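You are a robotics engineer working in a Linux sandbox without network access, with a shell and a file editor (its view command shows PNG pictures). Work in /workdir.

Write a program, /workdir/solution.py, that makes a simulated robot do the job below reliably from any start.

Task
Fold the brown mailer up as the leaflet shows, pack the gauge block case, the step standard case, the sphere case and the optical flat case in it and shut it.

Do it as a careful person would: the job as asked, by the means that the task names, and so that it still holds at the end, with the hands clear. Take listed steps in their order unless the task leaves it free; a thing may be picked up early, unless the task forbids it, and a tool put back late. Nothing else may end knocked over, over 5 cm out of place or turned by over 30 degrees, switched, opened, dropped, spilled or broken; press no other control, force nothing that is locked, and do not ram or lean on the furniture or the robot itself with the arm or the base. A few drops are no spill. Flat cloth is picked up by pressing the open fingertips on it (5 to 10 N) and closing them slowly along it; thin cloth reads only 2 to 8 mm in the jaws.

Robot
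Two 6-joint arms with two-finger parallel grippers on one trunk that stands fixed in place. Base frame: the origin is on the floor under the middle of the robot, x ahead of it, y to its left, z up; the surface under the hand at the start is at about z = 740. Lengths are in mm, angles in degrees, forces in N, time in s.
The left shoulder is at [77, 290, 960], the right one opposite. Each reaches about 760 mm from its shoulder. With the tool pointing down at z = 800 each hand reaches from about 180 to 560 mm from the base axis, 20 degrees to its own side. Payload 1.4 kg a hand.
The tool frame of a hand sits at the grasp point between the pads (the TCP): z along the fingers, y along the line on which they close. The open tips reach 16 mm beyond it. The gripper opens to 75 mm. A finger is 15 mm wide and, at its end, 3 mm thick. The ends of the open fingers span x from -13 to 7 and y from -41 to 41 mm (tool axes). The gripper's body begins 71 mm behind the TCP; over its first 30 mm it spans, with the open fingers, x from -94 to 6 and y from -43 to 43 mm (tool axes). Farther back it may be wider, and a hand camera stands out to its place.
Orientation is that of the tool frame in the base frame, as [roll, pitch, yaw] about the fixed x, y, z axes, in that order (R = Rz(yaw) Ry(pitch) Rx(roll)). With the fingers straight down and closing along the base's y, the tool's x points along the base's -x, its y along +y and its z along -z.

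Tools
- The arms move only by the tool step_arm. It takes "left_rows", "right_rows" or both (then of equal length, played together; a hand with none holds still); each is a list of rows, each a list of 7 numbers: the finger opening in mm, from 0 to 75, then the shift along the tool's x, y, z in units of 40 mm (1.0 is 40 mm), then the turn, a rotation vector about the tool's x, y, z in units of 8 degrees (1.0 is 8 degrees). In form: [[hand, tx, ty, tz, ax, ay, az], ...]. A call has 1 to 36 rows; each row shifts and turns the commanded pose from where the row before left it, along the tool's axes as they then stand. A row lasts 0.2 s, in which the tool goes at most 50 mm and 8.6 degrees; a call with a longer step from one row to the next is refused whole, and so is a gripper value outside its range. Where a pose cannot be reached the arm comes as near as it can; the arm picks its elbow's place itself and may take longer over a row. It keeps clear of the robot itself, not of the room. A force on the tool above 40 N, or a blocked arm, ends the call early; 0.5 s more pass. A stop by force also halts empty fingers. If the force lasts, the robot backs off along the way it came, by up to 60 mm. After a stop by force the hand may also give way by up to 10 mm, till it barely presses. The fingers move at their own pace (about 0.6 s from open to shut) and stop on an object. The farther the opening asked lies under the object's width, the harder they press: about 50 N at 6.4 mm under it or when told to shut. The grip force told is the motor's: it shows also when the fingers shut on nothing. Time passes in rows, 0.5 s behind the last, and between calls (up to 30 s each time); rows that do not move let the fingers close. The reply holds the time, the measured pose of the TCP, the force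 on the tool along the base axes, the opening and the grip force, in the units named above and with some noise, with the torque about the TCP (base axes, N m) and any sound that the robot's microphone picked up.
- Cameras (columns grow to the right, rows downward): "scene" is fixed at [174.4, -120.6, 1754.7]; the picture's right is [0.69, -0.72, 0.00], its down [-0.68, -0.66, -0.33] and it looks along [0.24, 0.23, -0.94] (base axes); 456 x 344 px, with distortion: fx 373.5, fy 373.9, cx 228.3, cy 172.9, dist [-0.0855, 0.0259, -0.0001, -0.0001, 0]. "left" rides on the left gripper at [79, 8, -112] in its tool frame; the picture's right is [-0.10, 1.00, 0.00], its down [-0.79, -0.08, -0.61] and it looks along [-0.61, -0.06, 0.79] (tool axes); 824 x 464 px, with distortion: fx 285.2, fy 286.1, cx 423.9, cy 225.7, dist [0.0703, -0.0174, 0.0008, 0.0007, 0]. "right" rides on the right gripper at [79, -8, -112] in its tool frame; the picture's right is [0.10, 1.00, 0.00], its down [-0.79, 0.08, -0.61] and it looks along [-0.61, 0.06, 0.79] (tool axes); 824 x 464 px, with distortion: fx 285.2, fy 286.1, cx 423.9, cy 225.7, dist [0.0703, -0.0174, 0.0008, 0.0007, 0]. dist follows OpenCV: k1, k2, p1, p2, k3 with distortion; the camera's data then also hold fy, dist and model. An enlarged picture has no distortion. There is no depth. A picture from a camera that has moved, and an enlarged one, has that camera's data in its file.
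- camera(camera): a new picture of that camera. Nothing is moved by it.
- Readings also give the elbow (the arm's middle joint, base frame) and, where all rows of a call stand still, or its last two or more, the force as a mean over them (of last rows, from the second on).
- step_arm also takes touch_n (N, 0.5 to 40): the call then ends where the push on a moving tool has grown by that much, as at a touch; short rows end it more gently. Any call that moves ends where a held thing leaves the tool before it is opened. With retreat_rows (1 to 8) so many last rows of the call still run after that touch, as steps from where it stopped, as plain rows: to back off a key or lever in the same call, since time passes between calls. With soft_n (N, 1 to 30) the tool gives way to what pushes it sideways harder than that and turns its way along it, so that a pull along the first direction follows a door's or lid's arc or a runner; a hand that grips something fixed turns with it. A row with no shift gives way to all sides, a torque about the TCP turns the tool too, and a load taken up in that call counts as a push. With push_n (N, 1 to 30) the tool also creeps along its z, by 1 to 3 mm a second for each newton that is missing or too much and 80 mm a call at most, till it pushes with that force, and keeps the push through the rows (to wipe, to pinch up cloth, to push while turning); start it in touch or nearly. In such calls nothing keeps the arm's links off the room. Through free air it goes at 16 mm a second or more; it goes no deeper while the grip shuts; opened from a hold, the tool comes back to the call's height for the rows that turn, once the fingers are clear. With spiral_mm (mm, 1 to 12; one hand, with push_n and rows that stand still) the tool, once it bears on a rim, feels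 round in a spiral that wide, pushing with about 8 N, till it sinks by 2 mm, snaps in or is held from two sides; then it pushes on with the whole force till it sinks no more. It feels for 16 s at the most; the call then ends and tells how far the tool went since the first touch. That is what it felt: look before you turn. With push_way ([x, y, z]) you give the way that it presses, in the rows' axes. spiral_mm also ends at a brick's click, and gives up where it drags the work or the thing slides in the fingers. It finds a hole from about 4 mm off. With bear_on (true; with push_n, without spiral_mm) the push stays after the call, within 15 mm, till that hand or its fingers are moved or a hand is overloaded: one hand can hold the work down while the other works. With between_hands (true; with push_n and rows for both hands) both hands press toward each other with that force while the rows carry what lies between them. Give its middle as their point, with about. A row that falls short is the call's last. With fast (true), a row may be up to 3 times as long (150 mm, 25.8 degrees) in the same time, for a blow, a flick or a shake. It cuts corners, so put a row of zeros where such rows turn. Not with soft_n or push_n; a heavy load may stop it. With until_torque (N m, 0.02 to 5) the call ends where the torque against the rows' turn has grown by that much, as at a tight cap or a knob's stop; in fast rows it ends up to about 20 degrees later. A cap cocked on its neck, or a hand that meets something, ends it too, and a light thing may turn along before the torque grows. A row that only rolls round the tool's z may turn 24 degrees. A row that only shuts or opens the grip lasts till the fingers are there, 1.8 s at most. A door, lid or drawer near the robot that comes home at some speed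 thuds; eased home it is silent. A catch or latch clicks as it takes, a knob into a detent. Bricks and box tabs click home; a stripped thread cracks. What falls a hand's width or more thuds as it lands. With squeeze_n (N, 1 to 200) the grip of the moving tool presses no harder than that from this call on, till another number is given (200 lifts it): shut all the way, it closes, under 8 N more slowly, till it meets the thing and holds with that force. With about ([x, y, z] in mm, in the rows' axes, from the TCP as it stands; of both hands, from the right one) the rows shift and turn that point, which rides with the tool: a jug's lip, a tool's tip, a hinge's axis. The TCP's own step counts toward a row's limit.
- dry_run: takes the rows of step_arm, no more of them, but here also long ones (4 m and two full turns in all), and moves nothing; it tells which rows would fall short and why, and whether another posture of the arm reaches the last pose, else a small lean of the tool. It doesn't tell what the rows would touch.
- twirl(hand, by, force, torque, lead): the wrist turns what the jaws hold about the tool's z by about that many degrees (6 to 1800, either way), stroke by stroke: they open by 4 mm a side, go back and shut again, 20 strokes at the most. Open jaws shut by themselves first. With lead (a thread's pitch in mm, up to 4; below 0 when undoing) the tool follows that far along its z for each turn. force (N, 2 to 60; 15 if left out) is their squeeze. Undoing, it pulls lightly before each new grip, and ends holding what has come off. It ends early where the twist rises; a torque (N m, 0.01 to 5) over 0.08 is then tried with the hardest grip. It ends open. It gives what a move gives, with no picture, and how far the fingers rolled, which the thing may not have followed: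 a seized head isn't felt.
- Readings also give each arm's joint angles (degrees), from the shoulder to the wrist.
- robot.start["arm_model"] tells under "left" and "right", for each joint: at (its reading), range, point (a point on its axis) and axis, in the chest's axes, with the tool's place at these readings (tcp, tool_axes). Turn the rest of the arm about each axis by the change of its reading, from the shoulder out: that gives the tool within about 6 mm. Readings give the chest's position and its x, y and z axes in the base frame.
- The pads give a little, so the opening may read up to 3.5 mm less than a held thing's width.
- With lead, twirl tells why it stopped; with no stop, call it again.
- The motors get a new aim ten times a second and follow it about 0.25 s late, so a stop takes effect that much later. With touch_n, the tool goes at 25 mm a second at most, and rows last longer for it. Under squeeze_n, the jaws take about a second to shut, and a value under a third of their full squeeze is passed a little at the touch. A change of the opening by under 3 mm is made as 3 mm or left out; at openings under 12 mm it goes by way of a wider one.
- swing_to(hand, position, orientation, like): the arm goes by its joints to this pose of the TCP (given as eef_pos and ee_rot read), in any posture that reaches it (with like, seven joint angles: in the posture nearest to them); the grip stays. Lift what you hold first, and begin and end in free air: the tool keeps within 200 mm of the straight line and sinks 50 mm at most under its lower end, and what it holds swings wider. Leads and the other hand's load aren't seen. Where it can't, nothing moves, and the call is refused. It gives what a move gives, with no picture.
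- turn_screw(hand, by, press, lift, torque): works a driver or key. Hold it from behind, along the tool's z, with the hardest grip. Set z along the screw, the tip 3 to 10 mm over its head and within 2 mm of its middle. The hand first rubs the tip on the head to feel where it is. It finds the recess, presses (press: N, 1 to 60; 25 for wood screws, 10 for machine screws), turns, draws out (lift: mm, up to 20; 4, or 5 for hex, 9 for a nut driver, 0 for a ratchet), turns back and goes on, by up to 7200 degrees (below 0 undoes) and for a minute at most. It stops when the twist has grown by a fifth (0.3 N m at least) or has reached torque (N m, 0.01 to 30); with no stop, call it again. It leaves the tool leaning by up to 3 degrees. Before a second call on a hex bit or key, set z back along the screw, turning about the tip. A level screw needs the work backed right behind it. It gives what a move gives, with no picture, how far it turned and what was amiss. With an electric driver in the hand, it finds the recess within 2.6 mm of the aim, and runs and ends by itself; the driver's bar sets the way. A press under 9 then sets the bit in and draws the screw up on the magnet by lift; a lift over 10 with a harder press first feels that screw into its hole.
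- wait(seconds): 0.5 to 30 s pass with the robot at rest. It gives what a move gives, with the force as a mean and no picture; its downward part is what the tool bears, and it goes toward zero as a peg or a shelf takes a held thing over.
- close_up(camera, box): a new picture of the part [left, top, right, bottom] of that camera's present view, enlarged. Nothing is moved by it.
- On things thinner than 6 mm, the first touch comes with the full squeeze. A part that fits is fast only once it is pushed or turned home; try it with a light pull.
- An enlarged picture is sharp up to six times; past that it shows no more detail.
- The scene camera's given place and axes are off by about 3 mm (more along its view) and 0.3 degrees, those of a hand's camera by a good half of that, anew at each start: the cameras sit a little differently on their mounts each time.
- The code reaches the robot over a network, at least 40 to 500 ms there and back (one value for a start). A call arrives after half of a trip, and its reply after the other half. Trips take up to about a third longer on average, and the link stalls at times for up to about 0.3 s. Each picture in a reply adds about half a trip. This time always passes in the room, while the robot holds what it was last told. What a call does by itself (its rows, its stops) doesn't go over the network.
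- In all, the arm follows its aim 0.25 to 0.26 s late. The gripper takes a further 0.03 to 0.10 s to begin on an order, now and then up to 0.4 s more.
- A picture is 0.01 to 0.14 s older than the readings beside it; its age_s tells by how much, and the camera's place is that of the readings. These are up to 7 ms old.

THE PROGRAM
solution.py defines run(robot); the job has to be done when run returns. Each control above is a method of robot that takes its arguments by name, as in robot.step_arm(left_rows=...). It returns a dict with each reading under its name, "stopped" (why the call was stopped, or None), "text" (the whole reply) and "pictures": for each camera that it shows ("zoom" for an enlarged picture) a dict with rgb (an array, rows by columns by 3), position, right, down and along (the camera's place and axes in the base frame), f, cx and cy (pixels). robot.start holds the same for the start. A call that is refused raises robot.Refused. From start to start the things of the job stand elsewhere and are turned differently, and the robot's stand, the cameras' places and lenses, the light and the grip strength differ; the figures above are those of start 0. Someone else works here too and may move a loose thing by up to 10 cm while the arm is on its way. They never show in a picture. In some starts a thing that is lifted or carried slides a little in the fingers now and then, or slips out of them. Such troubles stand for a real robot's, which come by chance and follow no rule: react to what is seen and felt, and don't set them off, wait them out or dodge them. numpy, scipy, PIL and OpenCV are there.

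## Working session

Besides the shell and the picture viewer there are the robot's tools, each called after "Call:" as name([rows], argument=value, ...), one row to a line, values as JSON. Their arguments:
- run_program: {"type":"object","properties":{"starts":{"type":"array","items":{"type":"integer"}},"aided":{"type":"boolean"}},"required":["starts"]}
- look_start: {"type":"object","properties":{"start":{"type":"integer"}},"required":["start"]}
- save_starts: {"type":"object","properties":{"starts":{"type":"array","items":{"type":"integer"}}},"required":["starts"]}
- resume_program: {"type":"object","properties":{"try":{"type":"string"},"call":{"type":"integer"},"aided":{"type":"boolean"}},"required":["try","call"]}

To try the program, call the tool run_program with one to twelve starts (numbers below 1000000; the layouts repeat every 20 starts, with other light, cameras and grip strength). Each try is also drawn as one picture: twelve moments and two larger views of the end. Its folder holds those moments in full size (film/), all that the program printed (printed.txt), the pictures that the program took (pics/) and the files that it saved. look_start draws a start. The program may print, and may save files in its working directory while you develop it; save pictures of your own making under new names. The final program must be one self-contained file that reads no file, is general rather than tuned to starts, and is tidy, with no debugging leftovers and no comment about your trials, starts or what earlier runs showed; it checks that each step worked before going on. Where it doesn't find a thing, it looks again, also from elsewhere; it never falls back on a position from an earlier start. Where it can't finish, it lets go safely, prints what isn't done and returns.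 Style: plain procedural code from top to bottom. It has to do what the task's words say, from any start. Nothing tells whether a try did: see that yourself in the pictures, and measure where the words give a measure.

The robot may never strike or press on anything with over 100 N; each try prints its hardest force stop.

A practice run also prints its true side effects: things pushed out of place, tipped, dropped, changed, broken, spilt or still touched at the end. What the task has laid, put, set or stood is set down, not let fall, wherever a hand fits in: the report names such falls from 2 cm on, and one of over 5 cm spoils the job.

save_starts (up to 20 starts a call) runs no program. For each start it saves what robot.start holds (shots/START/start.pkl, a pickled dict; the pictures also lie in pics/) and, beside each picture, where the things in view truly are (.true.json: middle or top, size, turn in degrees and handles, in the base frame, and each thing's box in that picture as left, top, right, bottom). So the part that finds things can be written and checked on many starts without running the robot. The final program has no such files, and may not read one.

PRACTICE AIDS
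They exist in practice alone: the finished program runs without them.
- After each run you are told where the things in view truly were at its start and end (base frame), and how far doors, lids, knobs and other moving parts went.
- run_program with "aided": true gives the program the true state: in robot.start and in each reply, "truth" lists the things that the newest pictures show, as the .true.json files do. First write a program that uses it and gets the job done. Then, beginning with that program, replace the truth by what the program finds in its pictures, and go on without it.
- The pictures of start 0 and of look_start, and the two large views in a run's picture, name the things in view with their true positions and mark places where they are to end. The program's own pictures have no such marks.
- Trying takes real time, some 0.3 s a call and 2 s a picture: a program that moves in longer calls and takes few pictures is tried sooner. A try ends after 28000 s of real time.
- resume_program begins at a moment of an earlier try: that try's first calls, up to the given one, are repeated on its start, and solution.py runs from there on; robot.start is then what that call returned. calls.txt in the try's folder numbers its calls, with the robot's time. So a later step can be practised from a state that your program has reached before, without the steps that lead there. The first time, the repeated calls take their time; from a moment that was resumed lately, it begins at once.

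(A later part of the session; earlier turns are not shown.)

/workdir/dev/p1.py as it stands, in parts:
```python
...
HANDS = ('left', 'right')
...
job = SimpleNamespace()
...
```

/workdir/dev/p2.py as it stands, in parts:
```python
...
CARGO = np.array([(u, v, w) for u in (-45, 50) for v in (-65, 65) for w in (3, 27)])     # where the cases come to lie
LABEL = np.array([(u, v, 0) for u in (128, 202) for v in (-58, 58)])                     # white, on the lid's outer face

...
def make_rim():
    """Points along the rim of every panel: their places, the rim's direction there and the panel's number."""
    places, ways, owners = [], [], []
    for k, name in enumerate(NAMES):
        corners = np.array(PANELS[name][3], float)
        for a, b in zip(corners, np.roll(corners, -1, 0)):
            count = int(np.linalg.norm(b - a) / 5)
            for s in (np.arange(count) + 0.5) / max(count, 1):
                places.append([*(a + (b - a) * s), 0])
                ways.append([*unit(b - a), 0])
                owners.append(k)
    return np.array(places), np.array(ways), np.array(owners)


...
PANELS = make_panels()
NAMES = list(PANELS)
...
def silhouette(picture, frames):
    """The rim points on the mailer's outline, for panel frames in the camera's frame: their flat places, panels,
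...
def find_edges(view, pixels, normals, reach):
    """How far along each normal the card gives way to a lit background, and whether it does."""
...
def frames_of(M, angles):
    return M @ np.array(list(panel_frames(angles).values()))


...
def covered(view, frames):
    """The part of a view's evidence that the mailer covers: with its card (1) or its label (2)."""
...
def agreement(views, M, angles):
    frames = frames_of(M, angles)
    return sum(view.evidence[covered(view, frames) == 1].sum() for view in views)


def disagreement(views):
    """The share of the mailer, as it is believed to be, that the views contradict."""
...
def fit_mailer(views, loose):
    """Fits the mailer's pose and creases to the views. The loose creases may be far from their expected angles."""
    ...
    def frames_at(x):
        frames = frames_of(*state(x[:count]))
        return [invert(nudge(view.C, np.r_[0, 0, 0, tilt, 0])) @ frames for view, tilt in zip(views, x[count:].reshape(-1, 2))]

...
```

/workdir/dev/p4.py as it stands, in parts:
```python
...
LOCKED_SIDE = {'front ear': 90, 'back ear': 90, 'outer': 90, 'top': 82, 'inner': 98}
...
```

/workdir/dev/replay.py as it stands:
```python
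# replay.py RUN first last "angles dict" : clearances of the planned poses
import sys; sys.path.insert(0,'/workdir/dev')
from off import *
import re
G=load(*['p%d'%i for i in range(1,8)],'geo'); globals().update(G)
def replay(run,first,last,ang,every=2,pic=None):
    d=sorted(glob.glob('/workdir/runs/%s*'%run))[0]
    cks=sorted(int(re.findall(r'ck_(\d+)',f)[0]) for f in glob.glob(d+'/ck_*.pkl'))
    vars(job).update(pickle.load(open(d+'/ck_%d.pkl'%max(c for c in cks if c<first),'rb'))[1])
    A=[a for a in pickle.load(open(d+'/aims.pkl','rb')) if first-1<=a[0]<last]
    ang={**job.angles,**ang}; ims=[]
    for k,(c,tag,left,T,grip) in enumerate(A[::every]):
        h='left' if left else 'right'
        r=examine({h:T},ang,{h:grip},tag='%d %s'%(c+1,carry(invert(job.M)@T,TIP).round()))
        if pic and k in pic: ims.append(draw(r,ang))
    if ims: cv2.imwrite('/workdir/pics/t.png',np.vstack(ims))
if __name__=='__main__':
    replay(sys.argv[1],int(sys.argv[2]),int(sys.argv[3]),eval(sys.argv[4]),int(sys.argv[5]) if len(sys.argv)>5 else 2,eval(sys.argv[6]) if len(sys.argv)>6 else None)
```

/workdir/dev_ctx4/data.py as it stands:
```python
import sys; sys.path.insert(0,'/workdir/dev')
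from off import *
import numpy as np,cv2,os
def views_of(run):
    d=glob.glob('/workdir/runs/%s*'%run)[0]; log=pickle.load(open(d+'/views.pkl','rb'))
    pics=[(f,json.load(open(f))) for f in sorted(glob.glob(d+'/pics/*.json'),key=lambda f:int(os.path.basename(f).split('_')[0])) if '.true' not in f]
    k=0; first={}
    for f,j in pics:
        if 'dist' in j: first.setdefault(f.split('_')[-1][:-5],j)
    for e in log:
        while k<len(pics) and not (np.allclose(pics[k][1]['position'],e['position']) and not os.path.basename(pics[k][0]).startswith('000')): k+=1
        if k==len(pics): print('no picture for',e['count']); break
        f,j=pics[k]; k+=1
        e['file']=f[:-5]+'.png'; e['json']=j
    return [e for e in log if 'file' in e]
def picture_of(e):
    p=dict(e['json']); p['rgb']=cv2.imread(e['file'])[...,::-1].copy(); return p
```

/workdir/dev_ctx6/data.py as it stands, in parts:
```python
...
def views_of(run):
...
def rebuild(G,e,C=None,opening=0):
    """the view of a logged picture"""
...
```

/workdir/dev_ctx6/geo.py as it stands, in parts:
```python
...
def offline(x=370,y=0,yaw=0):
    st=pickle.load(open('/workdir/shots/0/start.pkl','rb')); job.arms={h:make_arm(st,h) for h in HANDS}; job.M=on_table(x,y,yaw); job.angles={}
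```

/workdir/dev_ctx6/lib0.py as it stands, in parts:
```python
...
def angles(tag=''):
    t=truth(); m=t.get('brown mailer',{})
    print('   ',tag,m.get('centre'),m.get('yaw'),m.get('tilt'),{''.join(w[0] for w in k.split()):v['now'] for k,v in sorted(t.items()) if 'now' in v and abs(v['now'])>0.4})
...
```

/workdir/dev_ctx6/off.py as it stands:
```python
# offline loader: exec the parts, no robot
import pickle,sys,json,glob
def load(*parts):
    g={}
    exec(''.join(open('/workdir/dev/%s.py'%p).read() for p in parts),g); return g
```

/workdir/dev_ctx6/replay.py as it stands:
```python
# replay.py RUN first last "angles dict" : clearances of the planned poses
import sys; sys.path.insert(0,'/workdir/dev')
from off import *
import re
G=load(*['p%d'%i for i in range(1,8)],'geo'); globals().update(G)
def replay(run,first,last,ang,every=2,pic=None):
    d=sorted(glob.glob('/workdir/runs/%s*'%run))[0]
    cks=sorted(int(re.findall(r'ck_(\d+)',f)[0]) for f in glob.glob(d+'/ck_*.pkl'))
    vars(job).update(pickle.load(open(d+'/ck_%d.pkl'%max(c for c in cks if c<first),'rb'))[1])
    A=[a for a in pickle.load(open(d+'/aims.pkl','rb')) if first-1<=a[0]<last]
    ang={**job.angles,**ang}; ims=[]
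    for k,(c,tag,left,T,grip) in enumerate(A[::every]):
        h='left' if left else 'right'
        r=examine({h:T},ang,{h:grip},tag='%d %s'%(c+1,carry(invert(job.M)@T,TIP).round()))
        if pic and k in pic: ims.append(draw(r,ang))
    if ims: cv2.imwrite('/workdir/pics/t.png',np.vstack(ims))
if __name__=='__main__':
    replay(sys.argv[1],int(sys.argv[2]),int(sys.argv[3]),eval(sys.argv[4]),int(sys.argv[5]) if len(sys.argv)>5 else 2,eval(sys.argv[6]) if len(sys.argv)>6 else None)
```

Call:
resume_program(try="073_start7", call=726, aided=true)

```text
start 7: the program ran to its end; ended at 1628 s after 133 calls; force stops 0; side effects: none; picture: runs/074_start7/film.png
truly, at the start (base frame, mm): brown mailer middle [309.0, 15.0, 741.0], turned -68.0 degrees; gauge block case middle [275.0, 268.0, 750.0], turned -159.0 degrees; brown mailer inside top [312.0, 16.0, 743.0], turned -68.0 degrees; step standard case middle [410.0, 301.0, 749.0], turned -40.0 degrees; sphere case middle [494.0, -179.0, 752.0], turned 74.0 degrees; optical flat case middle [297.0, -245.0, 749.0], turned 89.0 degrees; brown mailer left back ear middle [343.0, 146.0, 741.0], turned to 0.0 degrees (shut 90.0, open 0.0); brown mailer right front ear middle [274.0, -117.0, 741.0], turned to -0.0 degrees (shut 90.0, open 0.0); brown mailer right outer wall middle [353.0, -94.0, 741.0], turned to -0.0 degrees (shut 90.0, open 0.0); brown mailer right wall top middle [365.0, -124.0, 741.0], turned to 0.0 degrees (shut 90.0, open 0.0); brown mailer left lid wing middle [424.0, 168.0, 741.0], turned to 0.0 degrees (shut 90.0, open 0.0); brown mailer right inner wall middle [377.0, -153.0, 741.0], turned to 0.0 degrees (shut 90.0, open 0.0); brown mailer left outer wall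 middle [264.0, 124.0, 741.0], turned to -0.0 degrees (shut 90.0, open 0.0); brown mailer left wall top middle [252.0, 153.0, 741.0], turned to 0.0 degrees (shut 90.0, open 0.0); brown mailer back wall middle [386.0, 46.0, 741.0], turned to -0.0 degrees (shut 90.0, open 0.0); brown mailer left inner wall middle [240.0, 183.0, 741.0], turned to 0.0 degrees (shut 90.0, open 0.0)
truly, at the end (base frame, mm): brown mailer right wall top middle [405.0, -92.0, 799.0], turned to 94.7 degrees (shut 90.0, open 0.0); brown mailer left wall top middle [401.0, 78.0, 800.0], turned to 81.5 degrees (shut 90.0, open 0.0); brown mailer right outer wall middle [406.0, -95.0, 771.0], turned to 89.6 degrees (shut 90.0, open 0.0); brown mailer right lid wing middle [406.0, -84.0, 776.0], turned to 90.5 degrees (shut 90.0, open 0.0); brown mailer left outer wall middle [401.0, 82.0, 771.0], turned to 89.6 degrees (shut 90.0, open 0.0); brown mailer right inner wall middle [405.0, -89.0, 770.0], turned to 85.4 degrees (shut 90.0, open 0.0); brown mailer left lid wing middle [402.0, 70.0, 776.0], turned to 90.7 degrees (shut 90.0, open 0.0); brown mailer left inner wall middle [401.0, 75.0, 772.0], turned to 97.7 degrees (shut 90.0, open 0.0); brown mailer lid middle [404.0, -7.0, 797.0], turned to 91.3 degrees (shut 90.0, open 0.0); brown mailer front wall middle [349.0, -8.0, 770.0], turned to 89.4 degrees (shut 90.0, open 0.0); brown mailer tuck flap middle [352.0, -8.0, 770.0], turned to 88.3 degrees (shut 90.0, open 0.0); brown mailer back wall middle [457.0, -6.0, 771.0], turned to 91.0 degrees (shut 90.0, open 0.0); probe hood middle [435.0, -470.0, 772.0], turned -90.0 degrees; red stop ring middle [345.0, -470.0, 750.0], turned -90.0 degrees; leaflet middle [701.0, 24.0, 873.0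], turned -89.0 degrees
truly, parts that move: brown mailer left back ear turns from 90 (shut) to 0 (open) degrees: 0 at the start, 0 to 89.5 on the way, 89.5 at the end; brown mailer right front ear turns from 90 (shut) to 0 (open) degrees: -0 at the start, -0 to -0 on the way, -0 at the end; brown mailer right outer wall turns from 90 (shut) to 0 (open) degrees: -0 at the start, -0 to 89.9 on the way, 89.6 at the end; brown mailer right wall top turns from 90 (shut) to 0 (open) degrees: 0 at the start, 0 to 94.8 on the way, 94.7 at the end; brown mailer left lid wing turns from 90 (shut) to 0 (open) degrees: 0 at the start, 0 to 91 on the way, 90.7 at the end; brown mailer right inner wall turns from 90 (shut) to 0 (open) degrees: 0 at the start, 0 to 97.8 on the way, 85.4 at the end; brown mailer left outer wall turns from 90 (shut) to 0 (open) degrees: -0 at the start, -0 to 89.8 on the way, 89.6 at the end; brown mailer left wall top turns from 90 (shut) to 0 (open) degrees: 0 at the start, 0 to 81.5 on the way, 81.5 at the end
 STOPPED 747 stopped in row 3 (left hand): the held thing left the tool; the commanded pose is now the measured one
 STOPPED 752 stopped in row 2 (left hand): the held thing left the tool; the commanded pose is now the measured one
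FAILED 859 the lid is not shut 14@726
```

```bash
cd /workdir; cut -c1-200 runs/074_start7/log.txt | head -75; grep FIT runs/074_start7/log.txt
```

```text
===== 14 shutting the lid call 726
#727 hold_rim r(-19,-95,63) e(1,2,3) F(-1,1,-1) o0.0 back=89 M(405,0,1,1) front=90 ga(386,28,13,1) Lwin=91 op(384,-37,12,1) Rbaear=90 Rinn=98 Rout=90 Rtop=81 Rwin=91 sp(432,-34,15,-178) st(433,29,12,1
#731 hold_rim r(-19,-85,61) e(1,-1,-0) F(1,-1,-3) o0.0 Ltop=81
#732 hold_rim r(-20,-85,61) e(-0,-1,-1) F(-1,-2,-18) o0.0 
#733 lower_lid l(62,-21,185) e(1,-1,-0) F(-5,2,-1) o51.4 
#734 lower_lid l(29,-21,177) e(3,-1,-3) F(-1,0,-1) o51.4 tuck=70
#735 lower_lid l(28,-21,177) e(2,-1,-3) F(-1,1,-2) o51.4 
#736 lower_lid l(25,-21,168) e(2,-1,0) F(-1,0,-0) o51.4 tuck=88
#737 lower_lid l(21,-20,161) e(1,-0,1) F(1,1,-2) o51.4 lid=3 tuck=99
#738 lower_lid l(17,-20,156) e(-1,-0,-0) F(-1,0,-1) o38.5 tuck=106
#739 lower_lid l(12,-20,147) e(2,-0,0) F(-0,0,-3) o38.5 lid=7 tuck=117
#740 lower_lid l(1,-20,134) e(8,0,2) F(-1,0,-4) o38.1 back=91 lid=9 tuck=125
#741 lower_lid l(-0,-20,134) e(7,0,1) F(-2,0,-4) o38.1 
#742 lower_lid l(-2,-20,133) e(5,-0,1) F(-2,-1,-3) o38.1 lid=11 tuck=124
#743 lower_lid l(-18,-20,118) e(5,-0,3) F(-1,0,-4) o38.1 lid=25
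#744 lower_lid l(-21,-20,117) e(2,-0,1) F(-1,1,-2) o38.5 lid=28 tuck=122
#745 lower_lid l(-33,-20,98) e(1,0,2) F(-1,1,-2) o38.1 lid=42
#746 lower_lid l(-39,-20,80) e(0,0,2) F(-1,0,-1) o38.1 lid=54
STOPPED 747 stopped in row 3 (left hand): the held thing left the tool; the commanded pose is now the measured one
#747 lower_lid l(-22,-23,89) e(0,0,0) F(0,0,-0) o38.1 Rwin=93 tuck=126
#748 lower_lid r(-20,-84,60) e(-0,0,-1) F(-0,-3,-16) o0.0 Rwin=91
#749 lower_lid l(-32,-19,75) e(12,1,13) F(2,0,-0) o37.8 lid=52
#750 lower_lid l(24,-22,111) e(38,-2,29) F(-2,-2,-5) o53.2 lid=24 Rinn=95 Rtop=84 tuck=115
#751 lower_lid l(3,-22,79) e(21,-2,16) F(-1,-2,-5) o52.5 lid=66 tuck=111
STOPPED 752 stopped in row 2 (left hand): the held thing left the tool; the commanded pose is now the measured one
#752 lower_lid l(-34,-19,62) e(0,0,0) F(-0,0,0) o51.8 lid=90 tuck=89
#753 lower_lid r(-26,-85,57) e(-6,-1,-5) F(-3,-4,-15) o0.0 M(405,-5,1,2) ga(386,24,13,2) op(385,-42,12,2) Rinn=90 Rtop=90 sp(433,-38,15,-178) st(433,25,12,2)
#754 lower_lid l(-13,-13,58) e(5,7,-4) F(-2,2,-5) o52.1 
#756 lower_lid l(-20,-16,73) e(-4,4,-1) F(-0,-0,2) o51.8 Rinn=88 Rtop=93
#757 lower_lid grip l 74.9 
#758 lower_lid l(-21,33,122) e(-4,3,-3) F(-0,1,0) o74.9 
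#759 lift l(-19,31,163) e(-3,1,-1) F(1,1,-0) o74.9 r(-26,-91,93) e(-6,-7,-9) F(-1,-0,0) o0.0 M(403,-6,1,2) op(383,-43,12,2)
#760 survey l(-26,243,206) e(-2,1,1) F(1,0,0) o0.0 r(-43,-219,201) e(-5,-3,-4) F(1,1,0) o0.0 Lbaear=90 Linn=98 Lout=90
#764 FIT (408.8,-2.0,1.6) true(403,-6,2) dis 0.079 lid=72~1[91] tuck=96~0 Rwin=95~4[91] Lwin=96~4[91] back=93~0 front=89~0[89] 0.4s
#764 FIT (408.8,-2.0,1.6) true(403,-6,2) dis 0.079 lid=72~1[91] tuck=96~0 Rwin=95~4[91] Lwin=96~4[91] back=93~0 front=89~0[89] 0.4s
#765 survey l(-53,244,219) e(1,1,-0) F(-0,1,0) o0.0 r(-69,-217,219) e(-0,-1,-0) F(-1,-0,-1) o0.0 
#767 FIT (408.1,-1.7,1.6) true(403,-6,2) dis 0.008 lid=76~0[91] tuck=92~0 Rwin=95~4[91] Lwin=96~4[91] back=94~0 front=88~0[89] 0.4s
#768 hold_rim r(-20,-84,69) e(-0,-0,1) F(-1,-0,-1) o0.0 
#769 hold_rim r(-21,-84,61) e(-1,0,-0) F(-1,-0,-2) o0.0 
#770 hold_rim r(-21,-85,60) e(-1,-1,-1) F(-1,-1,-17) o0.0 
#771 lower_lid l(-35,-19,90) e(0,1,-0) F(-0,0,-1) o51.8 
#772 lower_lid l(-53,-20,47) e(1,-0,3) F(2,-1,-1) o51.8 
#773 lower_lid l(-22,-17,114) e(15,3,1) F(1,-0,0) o51.8 
#774 lower_lid l(-32,-18,112) e(4,2,-1) F(0,-1,-1) o51.8 
#775 lower_lid l(-37,-19,111) e(-0,1,-2) F(1,-0,-0) o51.8 
#776 lower_lid l(-40,-19,107) e(-2,1,-4) F(-1,1,1) o51.8 
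#777 lower_lid l(-37,-21,111) e(1,-1,0) F(-1,-0,-1) o51.8 
#778 lower_lid l(-35,-22,108) e(3,-2,2) F(-1,0,-0) o37.8 
#779 lower_lid l(-37,-21,107) e(0,-1,0) F(-0,-1,-0) o37.8 
#780 lower_lid l(-32,-20,96) e(5,0,2) F(-0,0,-0) o37.8 
#781 lower_lid l(-36,-19,93) e(1,1,-1) F(0,1,-0) o37.8 
#782 lower_lid l(-35,-23,83) e(4,-3,5) F(0,-0,-0) o37.8 sp(431,-39,15,-178)
#783 lower_lid l(-41,-18,74) e(-2,2,-3) F(0,0,0) o37.8 
#784 lower_lid l(-40,-20,76) e(-0,0,-1) F(1,-1,-0) o37.8 
#785 lower_lid l(-22,-20,79) e(21,0,17) F(-1,0,0) o37.8 
#786 lower_lid l(-23,-10,69) e(-9,10,-13) F(1,-1,0) o51.8 
#787 lower_lid l(-26,-11,57) e(-8,9,-6) F(2,-2,-6) o51.8 
#788 lower_lid l(-26,-11,57) e(-8,9,-5) F(2,-2,-10) o51.8 tuck=88
#790 lower_lid l(-17,-19,73) e(-1,1,-1) F(-0,1,0) o51.8 ga(385,22,13,2)
#791 lower_lid grip l 74.9 
#792 lower_lid l(-18,31,121) e(-2,1,-3) F(-1,1,0) o74.9 
#793 lift l(-16,30,164) e(1,0,-0) F(1,1,1) o74.9 r(-20,-84,103) e(-0,0,1) F(1,1,0) o0.0 
#794 survey l(-22,243,204) e(-0,1,-1) F(0,-0,-0) o0.0 r(-41,-215,205) e(-1,0,0) F(2,0,0) o0.0 
#796 FIT (408.5,-1.7,1.5) true(403,-6,2) dis 0.055 lid=74~1[91] tuck=95~0 Rwin=95~4[91] Lwin=96~4[91] back=93~0 front=89~0[89] 0.7s
#797 hold_rim r(-21,-83,68) e(-1,1,-0) F(1,0,-1) o0.0 
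#798 hold_rim r(-20,-84,61) e(-0,-0,-1) F(-0,1,-3) o0.0 
#799 hold_rim r(-22,-84,60) e(-2,0,-1) F(-3,-0,-15) o0.0 
#800 lower_lid l(-32,-19,94) e(-0,1,-0) F(-1,-0,-0) o52.1 
#801 lower_lid l(-54,-21,51) e(-1,-1,2) F(2,0,-1) o52.1 st(432,23,12,1)
#802 lower_lid l(-18,-18,114) e(17,2,2) F(2,-0,-0) o52.1 
#803 lower_lid l(-32,-18,109) e(3,2,-3) F(1,0,0) o52.1 
#804 lower_lid l(-34,-19,109) e(1,1,-2) F(-0,0,0) o52.1 
#805 lower_lid l(-41,-20,108) e(-3,0,-4) F(-0,0,1) o52.1 
#806 lower_lid l(-37,-22,111) e(0,-2,-1) F(1,-0,0) o52.1 
#807 lower_lid l(-34,-23,109) e(3,-3,2) F(-1,1,0) o38.1 
#764 FIT (408.8,-2.0,1.6) true(403,-6,2) dis 0.079 lid=72~1[91] tuck=96~0 Rwin=95~4[91] Lwin=96~4[91] back=93~0 front=89~0[89] 0.4s
#764 FIT (408.8,-2.0,1.6) true(403,-6,2) dis 0.079 lid=72~1[91] tuck=96~0 Rwin=95~4[91] Lwin=96~4[91] back=93~0 front=89~0[89] 0.4s
#767 FIT (408.1,-1.7,1.6) true(403,-6,2) dis 0.008 lid=76~0[91] tuck=92~0 Rwin=95~4[91] Lwin=96~4[91] back=94~0 front=88~0[89] 0.4s
#796 FIT (408.5,-1.7,1.5) true(403,-6,2) dis 0.055 lid=74~1[91] tuck=95~0 Rwin=95~4[91] Lwin=96~4[91] back=93~0 front=89~0[89] 0.7s
#825 FIT (408.7,-2.7,1.3) true(403,-7,2) dis 0.077 lid=73~1[91] tuck=95~0 Rwin=95~4[91] Lwin=96~4[91] back=93~0 front=89~0[89] 0.5s
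#825 FIT (408.7,-2.8,1.3) true(403,-7,2) dis 0.075 lid=73~1[91] tuck=95~0 Rwin=95~4[91] Lwin=96~4[91] back=93~0 front=89~0[89] 0.4s
#828 FIT (408.4,-2.2,1.3) true(403,-7,2) dis 0.013 lid=75~0[91] tuck=92~0 Rwin=95~4[91] Lwin=96~4[91] back=94~0 front=88~0[89] 0.6s
#856 FIT (409.0,-3.3,1.2) true(403,-7,1) dis 0.083 lid=73~1[91] tuck=95~0 Rwin=94~4[90] Lwin=96~4[91] back=93~0 front=89~0[89] 0.9s
#856 FIT (409.0,-3.2,1.2) true(403,-7,1) dis 0.090 lid=72~1[91] tuck=95~0 Rwin=94~4[90] Lwin=96~4[91] back=93~0 front=89~0[89] 0.7s
#859 FIT (408.3,-2.6,1.1) true(403,-7,1) dis 0.009 lid=76~0[91] tuck=91~0 Rwin=94~4[90] Lwin=95~4[91] back=93~0 front=88~0[89] 0.7s
```

View /workdir/runs/074_start7/film.png

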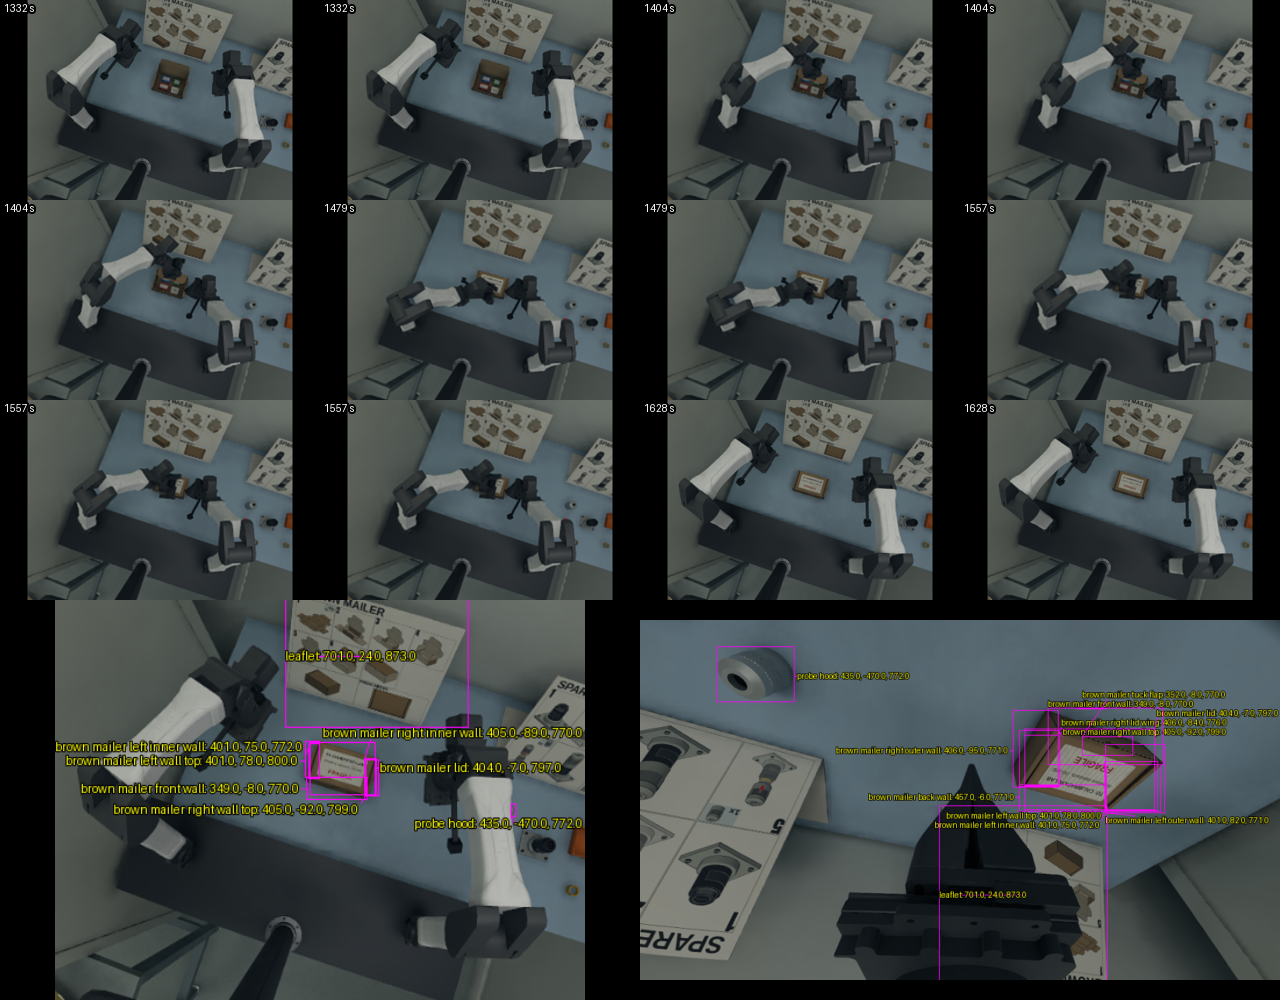

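```bash
cd /workdir; cat > /tmp/b.py <<'E'
import sys; sys.path.insert(0,'/workdir/dev')
from replay import *
from data import views_of,rebuild
L=views_of('074_start7'); vars(job).update(pickle.load(open('runs/074_start7/ck_767.pkl','rb'))[1])
print([e['count'] for e in L])
E=L[:2]; V=[rebuild(G,e) for e in E]
job.angles.update(lid=90,tuck=88,back=90)
for lid in range(60,100,5): print(lid,[round(float(agreement([v],job.M,{**job.angles,'lid':lid}))) for v in V])
print(disagreement(V))
ims=[]
for v in V:
    im=(v.picture['rgb'][...,::-1]*1.5).clip(0,255).astype(np.uint8); m=cv2.resize(covered(v,frames_of(job.M,job.angles)),None,fx=4,fy=4,interpolation=0)
    for k in (1,2): cv2.drawContours(im,cv2.findContours((m>=k).astype(np.uint8),cv2.RETR_LIST,cv2.CHAIN_APPROX_NONE)[0],-1,(0,255,0),1)
    ev=cv2.cvtColor(cv2.resize(((v.evidence+1)*127).astype(np.uint8),None,fx=4,fy=4,interpolation=0),cv2.COLOR_GRAY2BGR)
    ys,xs=np.nonzero(m); x0=max(0,xs.mean().astype(int)-130); y0=max(0,ys.mean().astype(int)-100)
    ims.append(np.vstack([cv2.resize(i[y0:y0+200,x0:x0+260],None,fx=2.5,fy=2.5) for i in (im,ev)]))
cv2.imwrite('pics/t.png',np.hstack(ims))
E
python3 /tmp/b.py
```

```text
[763, 764, 766, 767, 795, 796, 824, 825, 827, 828, 855, 856, 858, 859]
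60 [104, 207]
65 [174, 278]
70 [213, 318]
75 [243, 352]
80 [341, 431]
85 [418, 512]
90 [464, 562]
95 [458, 581]
0.0
```

View /workdir/pics/t.png

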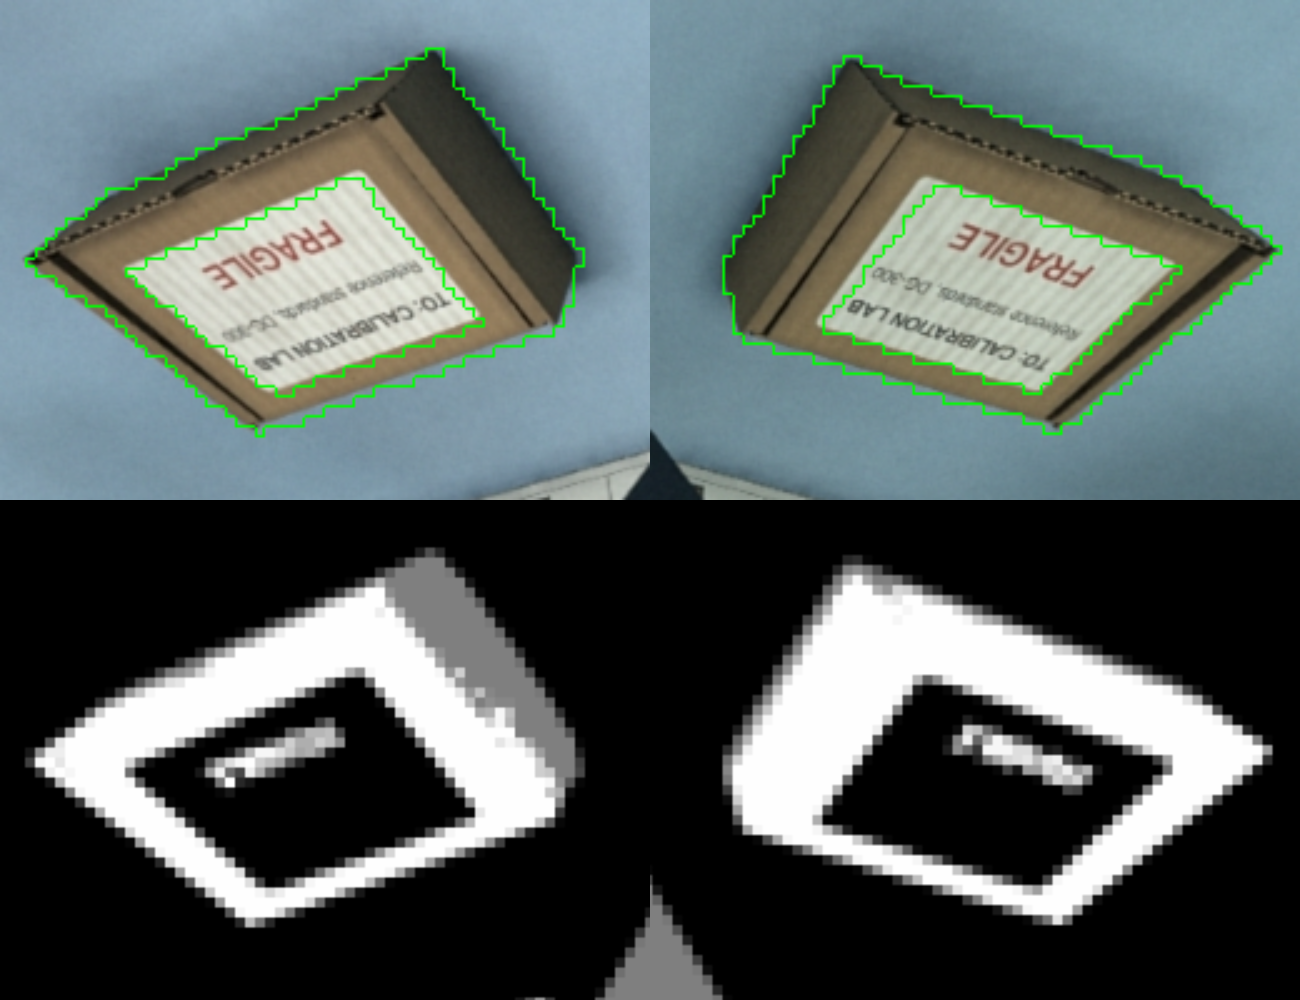

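```bash
cd /workdir; cat > /tmp/b.py <<'E'
import sys; sys.path.insert(0,'/workdir/dev')
from replay import *
from data import views_of,rebuild
L=views_of('074_start7'); vars(job).update(pickle.load(open('runs/074_start7/ck_767.pkl','rb'))[1])
E=L[:2]; V=[rebuild(G,e) for e in E]; job.M=E[0]['M']; job.angles=dict(E[0]['angles'])
_al=G['align']
def al(views,frames_at,start,spread,reaches):
    print('start',np.round(start,1)); x=np.array(start)
    for r in reaches:
        for view,frames in zip(views,frames_at(x)):
            places,owners,pixels,normals=silhouette(view.picture,frames); off,ok=find_edges(view,pixels,normals,r)
            print('  ',{NAMES[k]:(int((owners[ok]==k).sum()),round(float(np.median(off[ok][owners[ok]==k])),1)) for k in set(owners[ok])})
        x,d,m=_al(views,frames_at,x,spread,(r,)); print(r,x.round(1))
    return x,d,m
G['align']=al
fit_mailer(V,('lid','tuck')); print(job.angles)
E
python3 /tmp/b.py
```

```text
start [ 0. -4.  1.  0.  2.  0.  0.  0.  0.  0.  0.  0.  0.]
   {'floor': (32, 2.6), 'front': (44, 1.4), 'back': (35, -2.3), 'lid': (30, -1.6), 'left outer': (12, -3.4), 'left top': (1, -1.5), 'right front ear': (10, 3.9), 'right outer': (35, 0.7), 'right top': (20, 0.3)}
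   {'floor': (56, 1.4), 'front': (48, 0.7), 'back': (35, -1.9), 'lid': (30, -1.1), 'left front ear': (10, 2.1), 'left outer': (34, -0.3), 'left top': (21, -0.7), 'right outer': (33, -0.6), 'right top': (1, -1.5)}
10 [ -1.5  -4.2   0.7 -29.1   0.    0.    0.    1.2  -0.3  -0.    0.1   0.
   0. ]
   {'floor': (11, 0.7), 'front': (11, -0.6), 'back': (35, -0.1), 'lid': (35, 0.1), 'tuck': (19, -6.0), 'left outer': (12, -2.0), 'left top': (1, -0.4), 'right outer': (6, 0.1), 'right top': (5, -0.1), 'right wing': (5, -3.6)}
   {'floor': (35, 0.0), 'front': (15, -0.5), 'back': (35, 0.1), 'lid': (35, 0.3), 'tuck': (22, -3.4), 'left outer': (6, -0.1), 'left top': (4, -0.4), 'left wing': (4, -2.8), 'right outer': (34, -0.6), 'right top': (1, -0.1)}
6 [ -1.6  -5.3   0.6 -23.7   7.6   0.2   0.2   0.9   1.2  -0.    0.1   0.1
  -0.2]
   {'floor': (33, 0.5), 'front': (43, -0.9), 'back': (35, -0.2), 'lid': (35, 0.1), 'tuck': (25, 0.1), 'left outer': (12, -1.5), 'left top': (1, -0.3), 'right front ear': (4, 1.3), 'right outer': (20, -0.3), 'right top': (6, -0.5), 'right wing': (5, -1.8)}
   {'floor': (56, 0.1), 'front': (47, -1.0), 'back': (35, -0.1), 'lid': (34, 0.2), 'tuck': (5, -0.4), 'left front ear': (5, 1.3), 'left outer': (18, -0.8), 'left top': (5, -1.2), 'left wing': (4, -3.0), 'right outer': (33, -0.5), 'right top': (1, 0.0)}
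4 [ -1.6  -4.2   0.7 -20.3   8.1  -0.1   0.2   1.1   0.4   0.    0.1   0.
  -0. ]
   {'floor': (32, 0.5), 'front': (44, -0.6), 'back': (35, -0.3), 'lid': (35, 0.1), 'tuck': (25, 0.3), 'left outer': (12, -2.1), 'left top': (1, -0.5), 'right front ear': (9, 1.2), 'right outer': (21, 0.1), 'right top': (8, -0.3), 'right wing': (5, -1.2)}
   {'floor': (56, 0.4), 'front': (48, -0.5), 'back': (35, -0.2), 'lid': (34, 0.2), 'tuck': (3, 0.7), 'left front ear': (9, 1.3), 'left outer': (21, -0.4), 'left top': (6, -0.8), 'left inner': (1, 1.4), 'left wing': (4, -2.2), 'right back ear': (1, 2.6), 'right outer': (34, -0.5), 'right top': (1, -0.1)}
3 [ -1.5  -3.9   0.6 -17.8   7.5  -0.2   0.1   1.1   0.2   0.    0.1   0.
   0. ]
{'left front ear': 90, 'left back ear': 90, 'left outer': 90, 'left top': 82, 'left inner': 98, 'right front ear': 90, 'right back ear': 90, 'right outer': 90, 'right top': 82, 'right inner': 98, 'lid': np.float64(72.20378785520094), 'tuck': np.float64(95.53126102485028), 'right wing': np.float64(94.98700145675757), 'left wing': np.float64(95.81873211979298), 'back': np.float64(93.12303666788416), 'front': np.float64(89.06696937438362)}
```

```bash
cd /workdir; python3 - <<'E'
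s=open('dev/p2.py').read()
s=s.replace('''    """Points along the rim of every panel: their places, the rim's direction there and the panel's number."""
    places, ways, owners = [], [], []
    for k, name in enumerate(NAMES):
        corners = np.array(PANELS[name][3], float)
        for a, b in zip(corners, np.roll(corners, -1, 0)):
            count = int(np.linalg.norm(b - a) / 5)
''','''    """Points along the rim of every panel but for its own crease: their places, the rim's direction and the panel's number."""
    places, ways, owners = [], [], []
    for k, (parent, crease, out, outline) in enumerate(PANELS.values()):
        corners = np.array(outline, float)
        for a, b in zip(corners, np.roll(corners, -1, 0)):
            count = 0 if parent and ((a + b) / 2 - crease) @ out < 1 else int(np.linalg.norm(b - a) / 5)
''')
s=s.replace("(128, 202) for v in (-58, 58)","(126, 202) for v in (-60, 60)")
open('dev/p2.py','w').write(s)
E
cat > /tmp/c.py <<'E'
# refit all logged surveys of some runs, compare with the truth
import sys; sys.path.insert(0,'/workdir/dev')
from replay import *
from data import views_of,rebuild
import collections
ERR=collections.defaultdict(list)
for run in sys.argv[1:]:
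    L=[e for e in views_of(run) if e['tag']=='survey' or e['tag']=='<listcomp>']; offline()
    for a,b in zip(L,L[1:]):
        if a['camera']=='left' and b['camera']=='right' and b['count']==a['count']+1:
            job.tints=b['tints']; job.M=a['M']; job.angles=dict(a['angles']); t={**a['truth'],**b['truth']}
            job.locked={h+' '+n:v for h in HANDS for n,v in LOCKED_SIDE.items() if t.get(h+' outer',{}).get('now',job.angles.get(h+' outer',0))>85}
            V=[rebuild(G,e) for e in (a,b)]
            loose=[k for k in job.angles if k in ('lid','tuck','back','front') or (k in t and abs(t[k]['now']-job.angles[k])>5)]
            fit_mailer(V,loose)
            print(run,b['count'],'%.3f'%disagreement(V),*['%s=%.0f[%.0f]'%(k,v,t[k]['now']) for k,v in job.angles.items() if k in t and k not in job.locked and abs(v-t[k]['now'])>3])
            for k,v in job.angles.items():
                if k in t and k not in job.locked: ERR[k].append(v-t[k]['now'])
for k,v in ERR.items(): print(k,len(v),'%.1f %.1f'%(np.mean(v),np.std(v)))
E
python3 /tmp/c.py 074_start7 072_start7 067_start18 067_start0
```

```text
074_start7 764 0.000 right wing=95[91] left wing=96[91]
074_start7 767 0.000 right wing=95[91] left wing=96[91]
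074_start7 796 0.000 right wing=95[91] left wing=96[91]
074_start7 825 0.000 right wing=95[91] left wing=96[91]
074_start7 828 0.000 right wing=95[91] left wing=96[91]
074_start7 856 0.000 lid=96[91] right wing=95[90] left wing=96[91]
074_start7 859 0.000 lid=95[91] right wing=95[90] left wing=96[91]
072_start7 677 0.018
072_start7 703 0.020 left wing=94[91] right wing=95[91]
072_start7 720 0.050 tuck=49[44] left wing=94[91]
072_start7 759 0.001 lid=19[23] right wing=95[91] left wing=95[91]
072_start7 800 0.000
072_start7 803 0.000
072_start7 806 0.001
067_start18 85 0.005
067_start18 97 0.003
067_start18 108 0.002
067_start18 228 0.001
067_start18 257 0.002
067_start18 271 0.002
067_start18 283 0.003
067_start18 312 0.002
067_start18 324 0.002
067_start18 339 0.002
067_start18 350 0.001
067_start18 368 0.003
067_start18 387 0.000 left front ear=86[89]
067_start18 402 0.001 right front ear=70[90]
067_start18 447 0.002 left front ear=84[89]
067_start18 493 0.006
067_start18 517 0.001
067_start18 544 0.000
067_start18 569 0.000
067_start18 600 0.001
067_start18 603 0.000
067_start18 606 0.001
067_start0 62 0.002
067_start0 75 0.002
067_start0 222 0.002
067_start0 252 0.003
067_start0 268 0.002
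067_start0 280 0.002
067_start0 293 0.002
067_start0 321 0.001
067_start0 335 0.002
067_start0 350 0.001
067_start0 363 0.001
067_start0 381 0.002
067_start0 400 0.000 left front ear=98[89] right front ear=88[93]
067_start0 416 0.000 right front ear=79[93] left front ear=77[89]
067_start0 462 0.000 left front ear=77[89]
067_start0 514 0.132
067_start0 549 0.128
067_start0 584 0.129
067_start0 618 0.127
067_start0 653 0.125
067_start0 687 0.124
067_start0 721 0.121
lid 11 0.2 2.3
front 12 0.3 0.5
right wing 13 3.4 1.3
left wing 14 3.8 1.3
tuck 5 0.5 2.3
left back ear 15 0.5 1.3
left front ear 16 -1.3 4.8
right front ear 4 -10.0 7.3
right back ear 4 2.1 0.4
back 4 1.3 0.3
```

```bash
cd /workdir; cat > /tmp/b.py <<'E'
import sys; sys.path.insert(0,'/workdir/dev')
from replay import *
from data import views_of,rebuild
L=views_of(sys.argv[1]); c=int(sys.argv[2]); vars(job).update(pickle.load(open('runs/%s/ck_%d.pkl'%(sys.argv[1],c),'rb'))[1])
E=[e for e in L if e['count'] in (c-1,c)]; V=[rebuild(G,e) for e in E]
print(disagreement(V),job.angles)
ims=[]
for v in V:
    im=(v.picture['rgb'][...,::-1]*1.5).clip(0,255).astype(np.uint8); m=cv2.resize(covered(v,frames_of(job.M,job.angles)),None,fx=4,fy=4,interpolation=0)
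    for k in (1,2): cv2.drawContours(im,cv2.findContours((m>=k).astype(np.uint8),cv2.RETR_LIST,cv2.CHAIN_APPROX_NONE)[0],-1,(0,255,0),1)
    ev=cv2.cvtColor(cv2.resize(((v.evidence+1)*127).astype(np.uint8),None,fx=4,fy=4,interpolation=0),cv2.COLOR_GRAY2BGR)
    ys,xs=np.nonzero(m); x0=max(0,xs.mean().astype(int)-200); y0=max(0,ys.mean().astype(int)-130)
    ims.append(np.vstack([cv2.resize(i[y0:y0+260,x0:x0+400],(600,390)) for i in (im,ev)]))
cv2.imwrite('pics/t.png',np.hstack(ims))
E
python3 /tmp/b.py 073_start7 726
```

```text
0.05698630136986301 {'left front ear': 90, 'left back ear': 90, 'left outer': 90, 'left top': 82, 'left inner': 98, 'right front ear': 90, 'right back ear': 90, 'right outer': 90, 'right top': 82, 'right inner': 98, 'lid': np.float64(-4.363098735968621), 'tuck': np.float64(65.82218470012238), 'right wing': np.float64(95.14847387914948), 'left wing': np.float64(95.68296413506211), 'back': np.float64(92.03623166128595), 'front': np.float64(88.90054497547756)}
```

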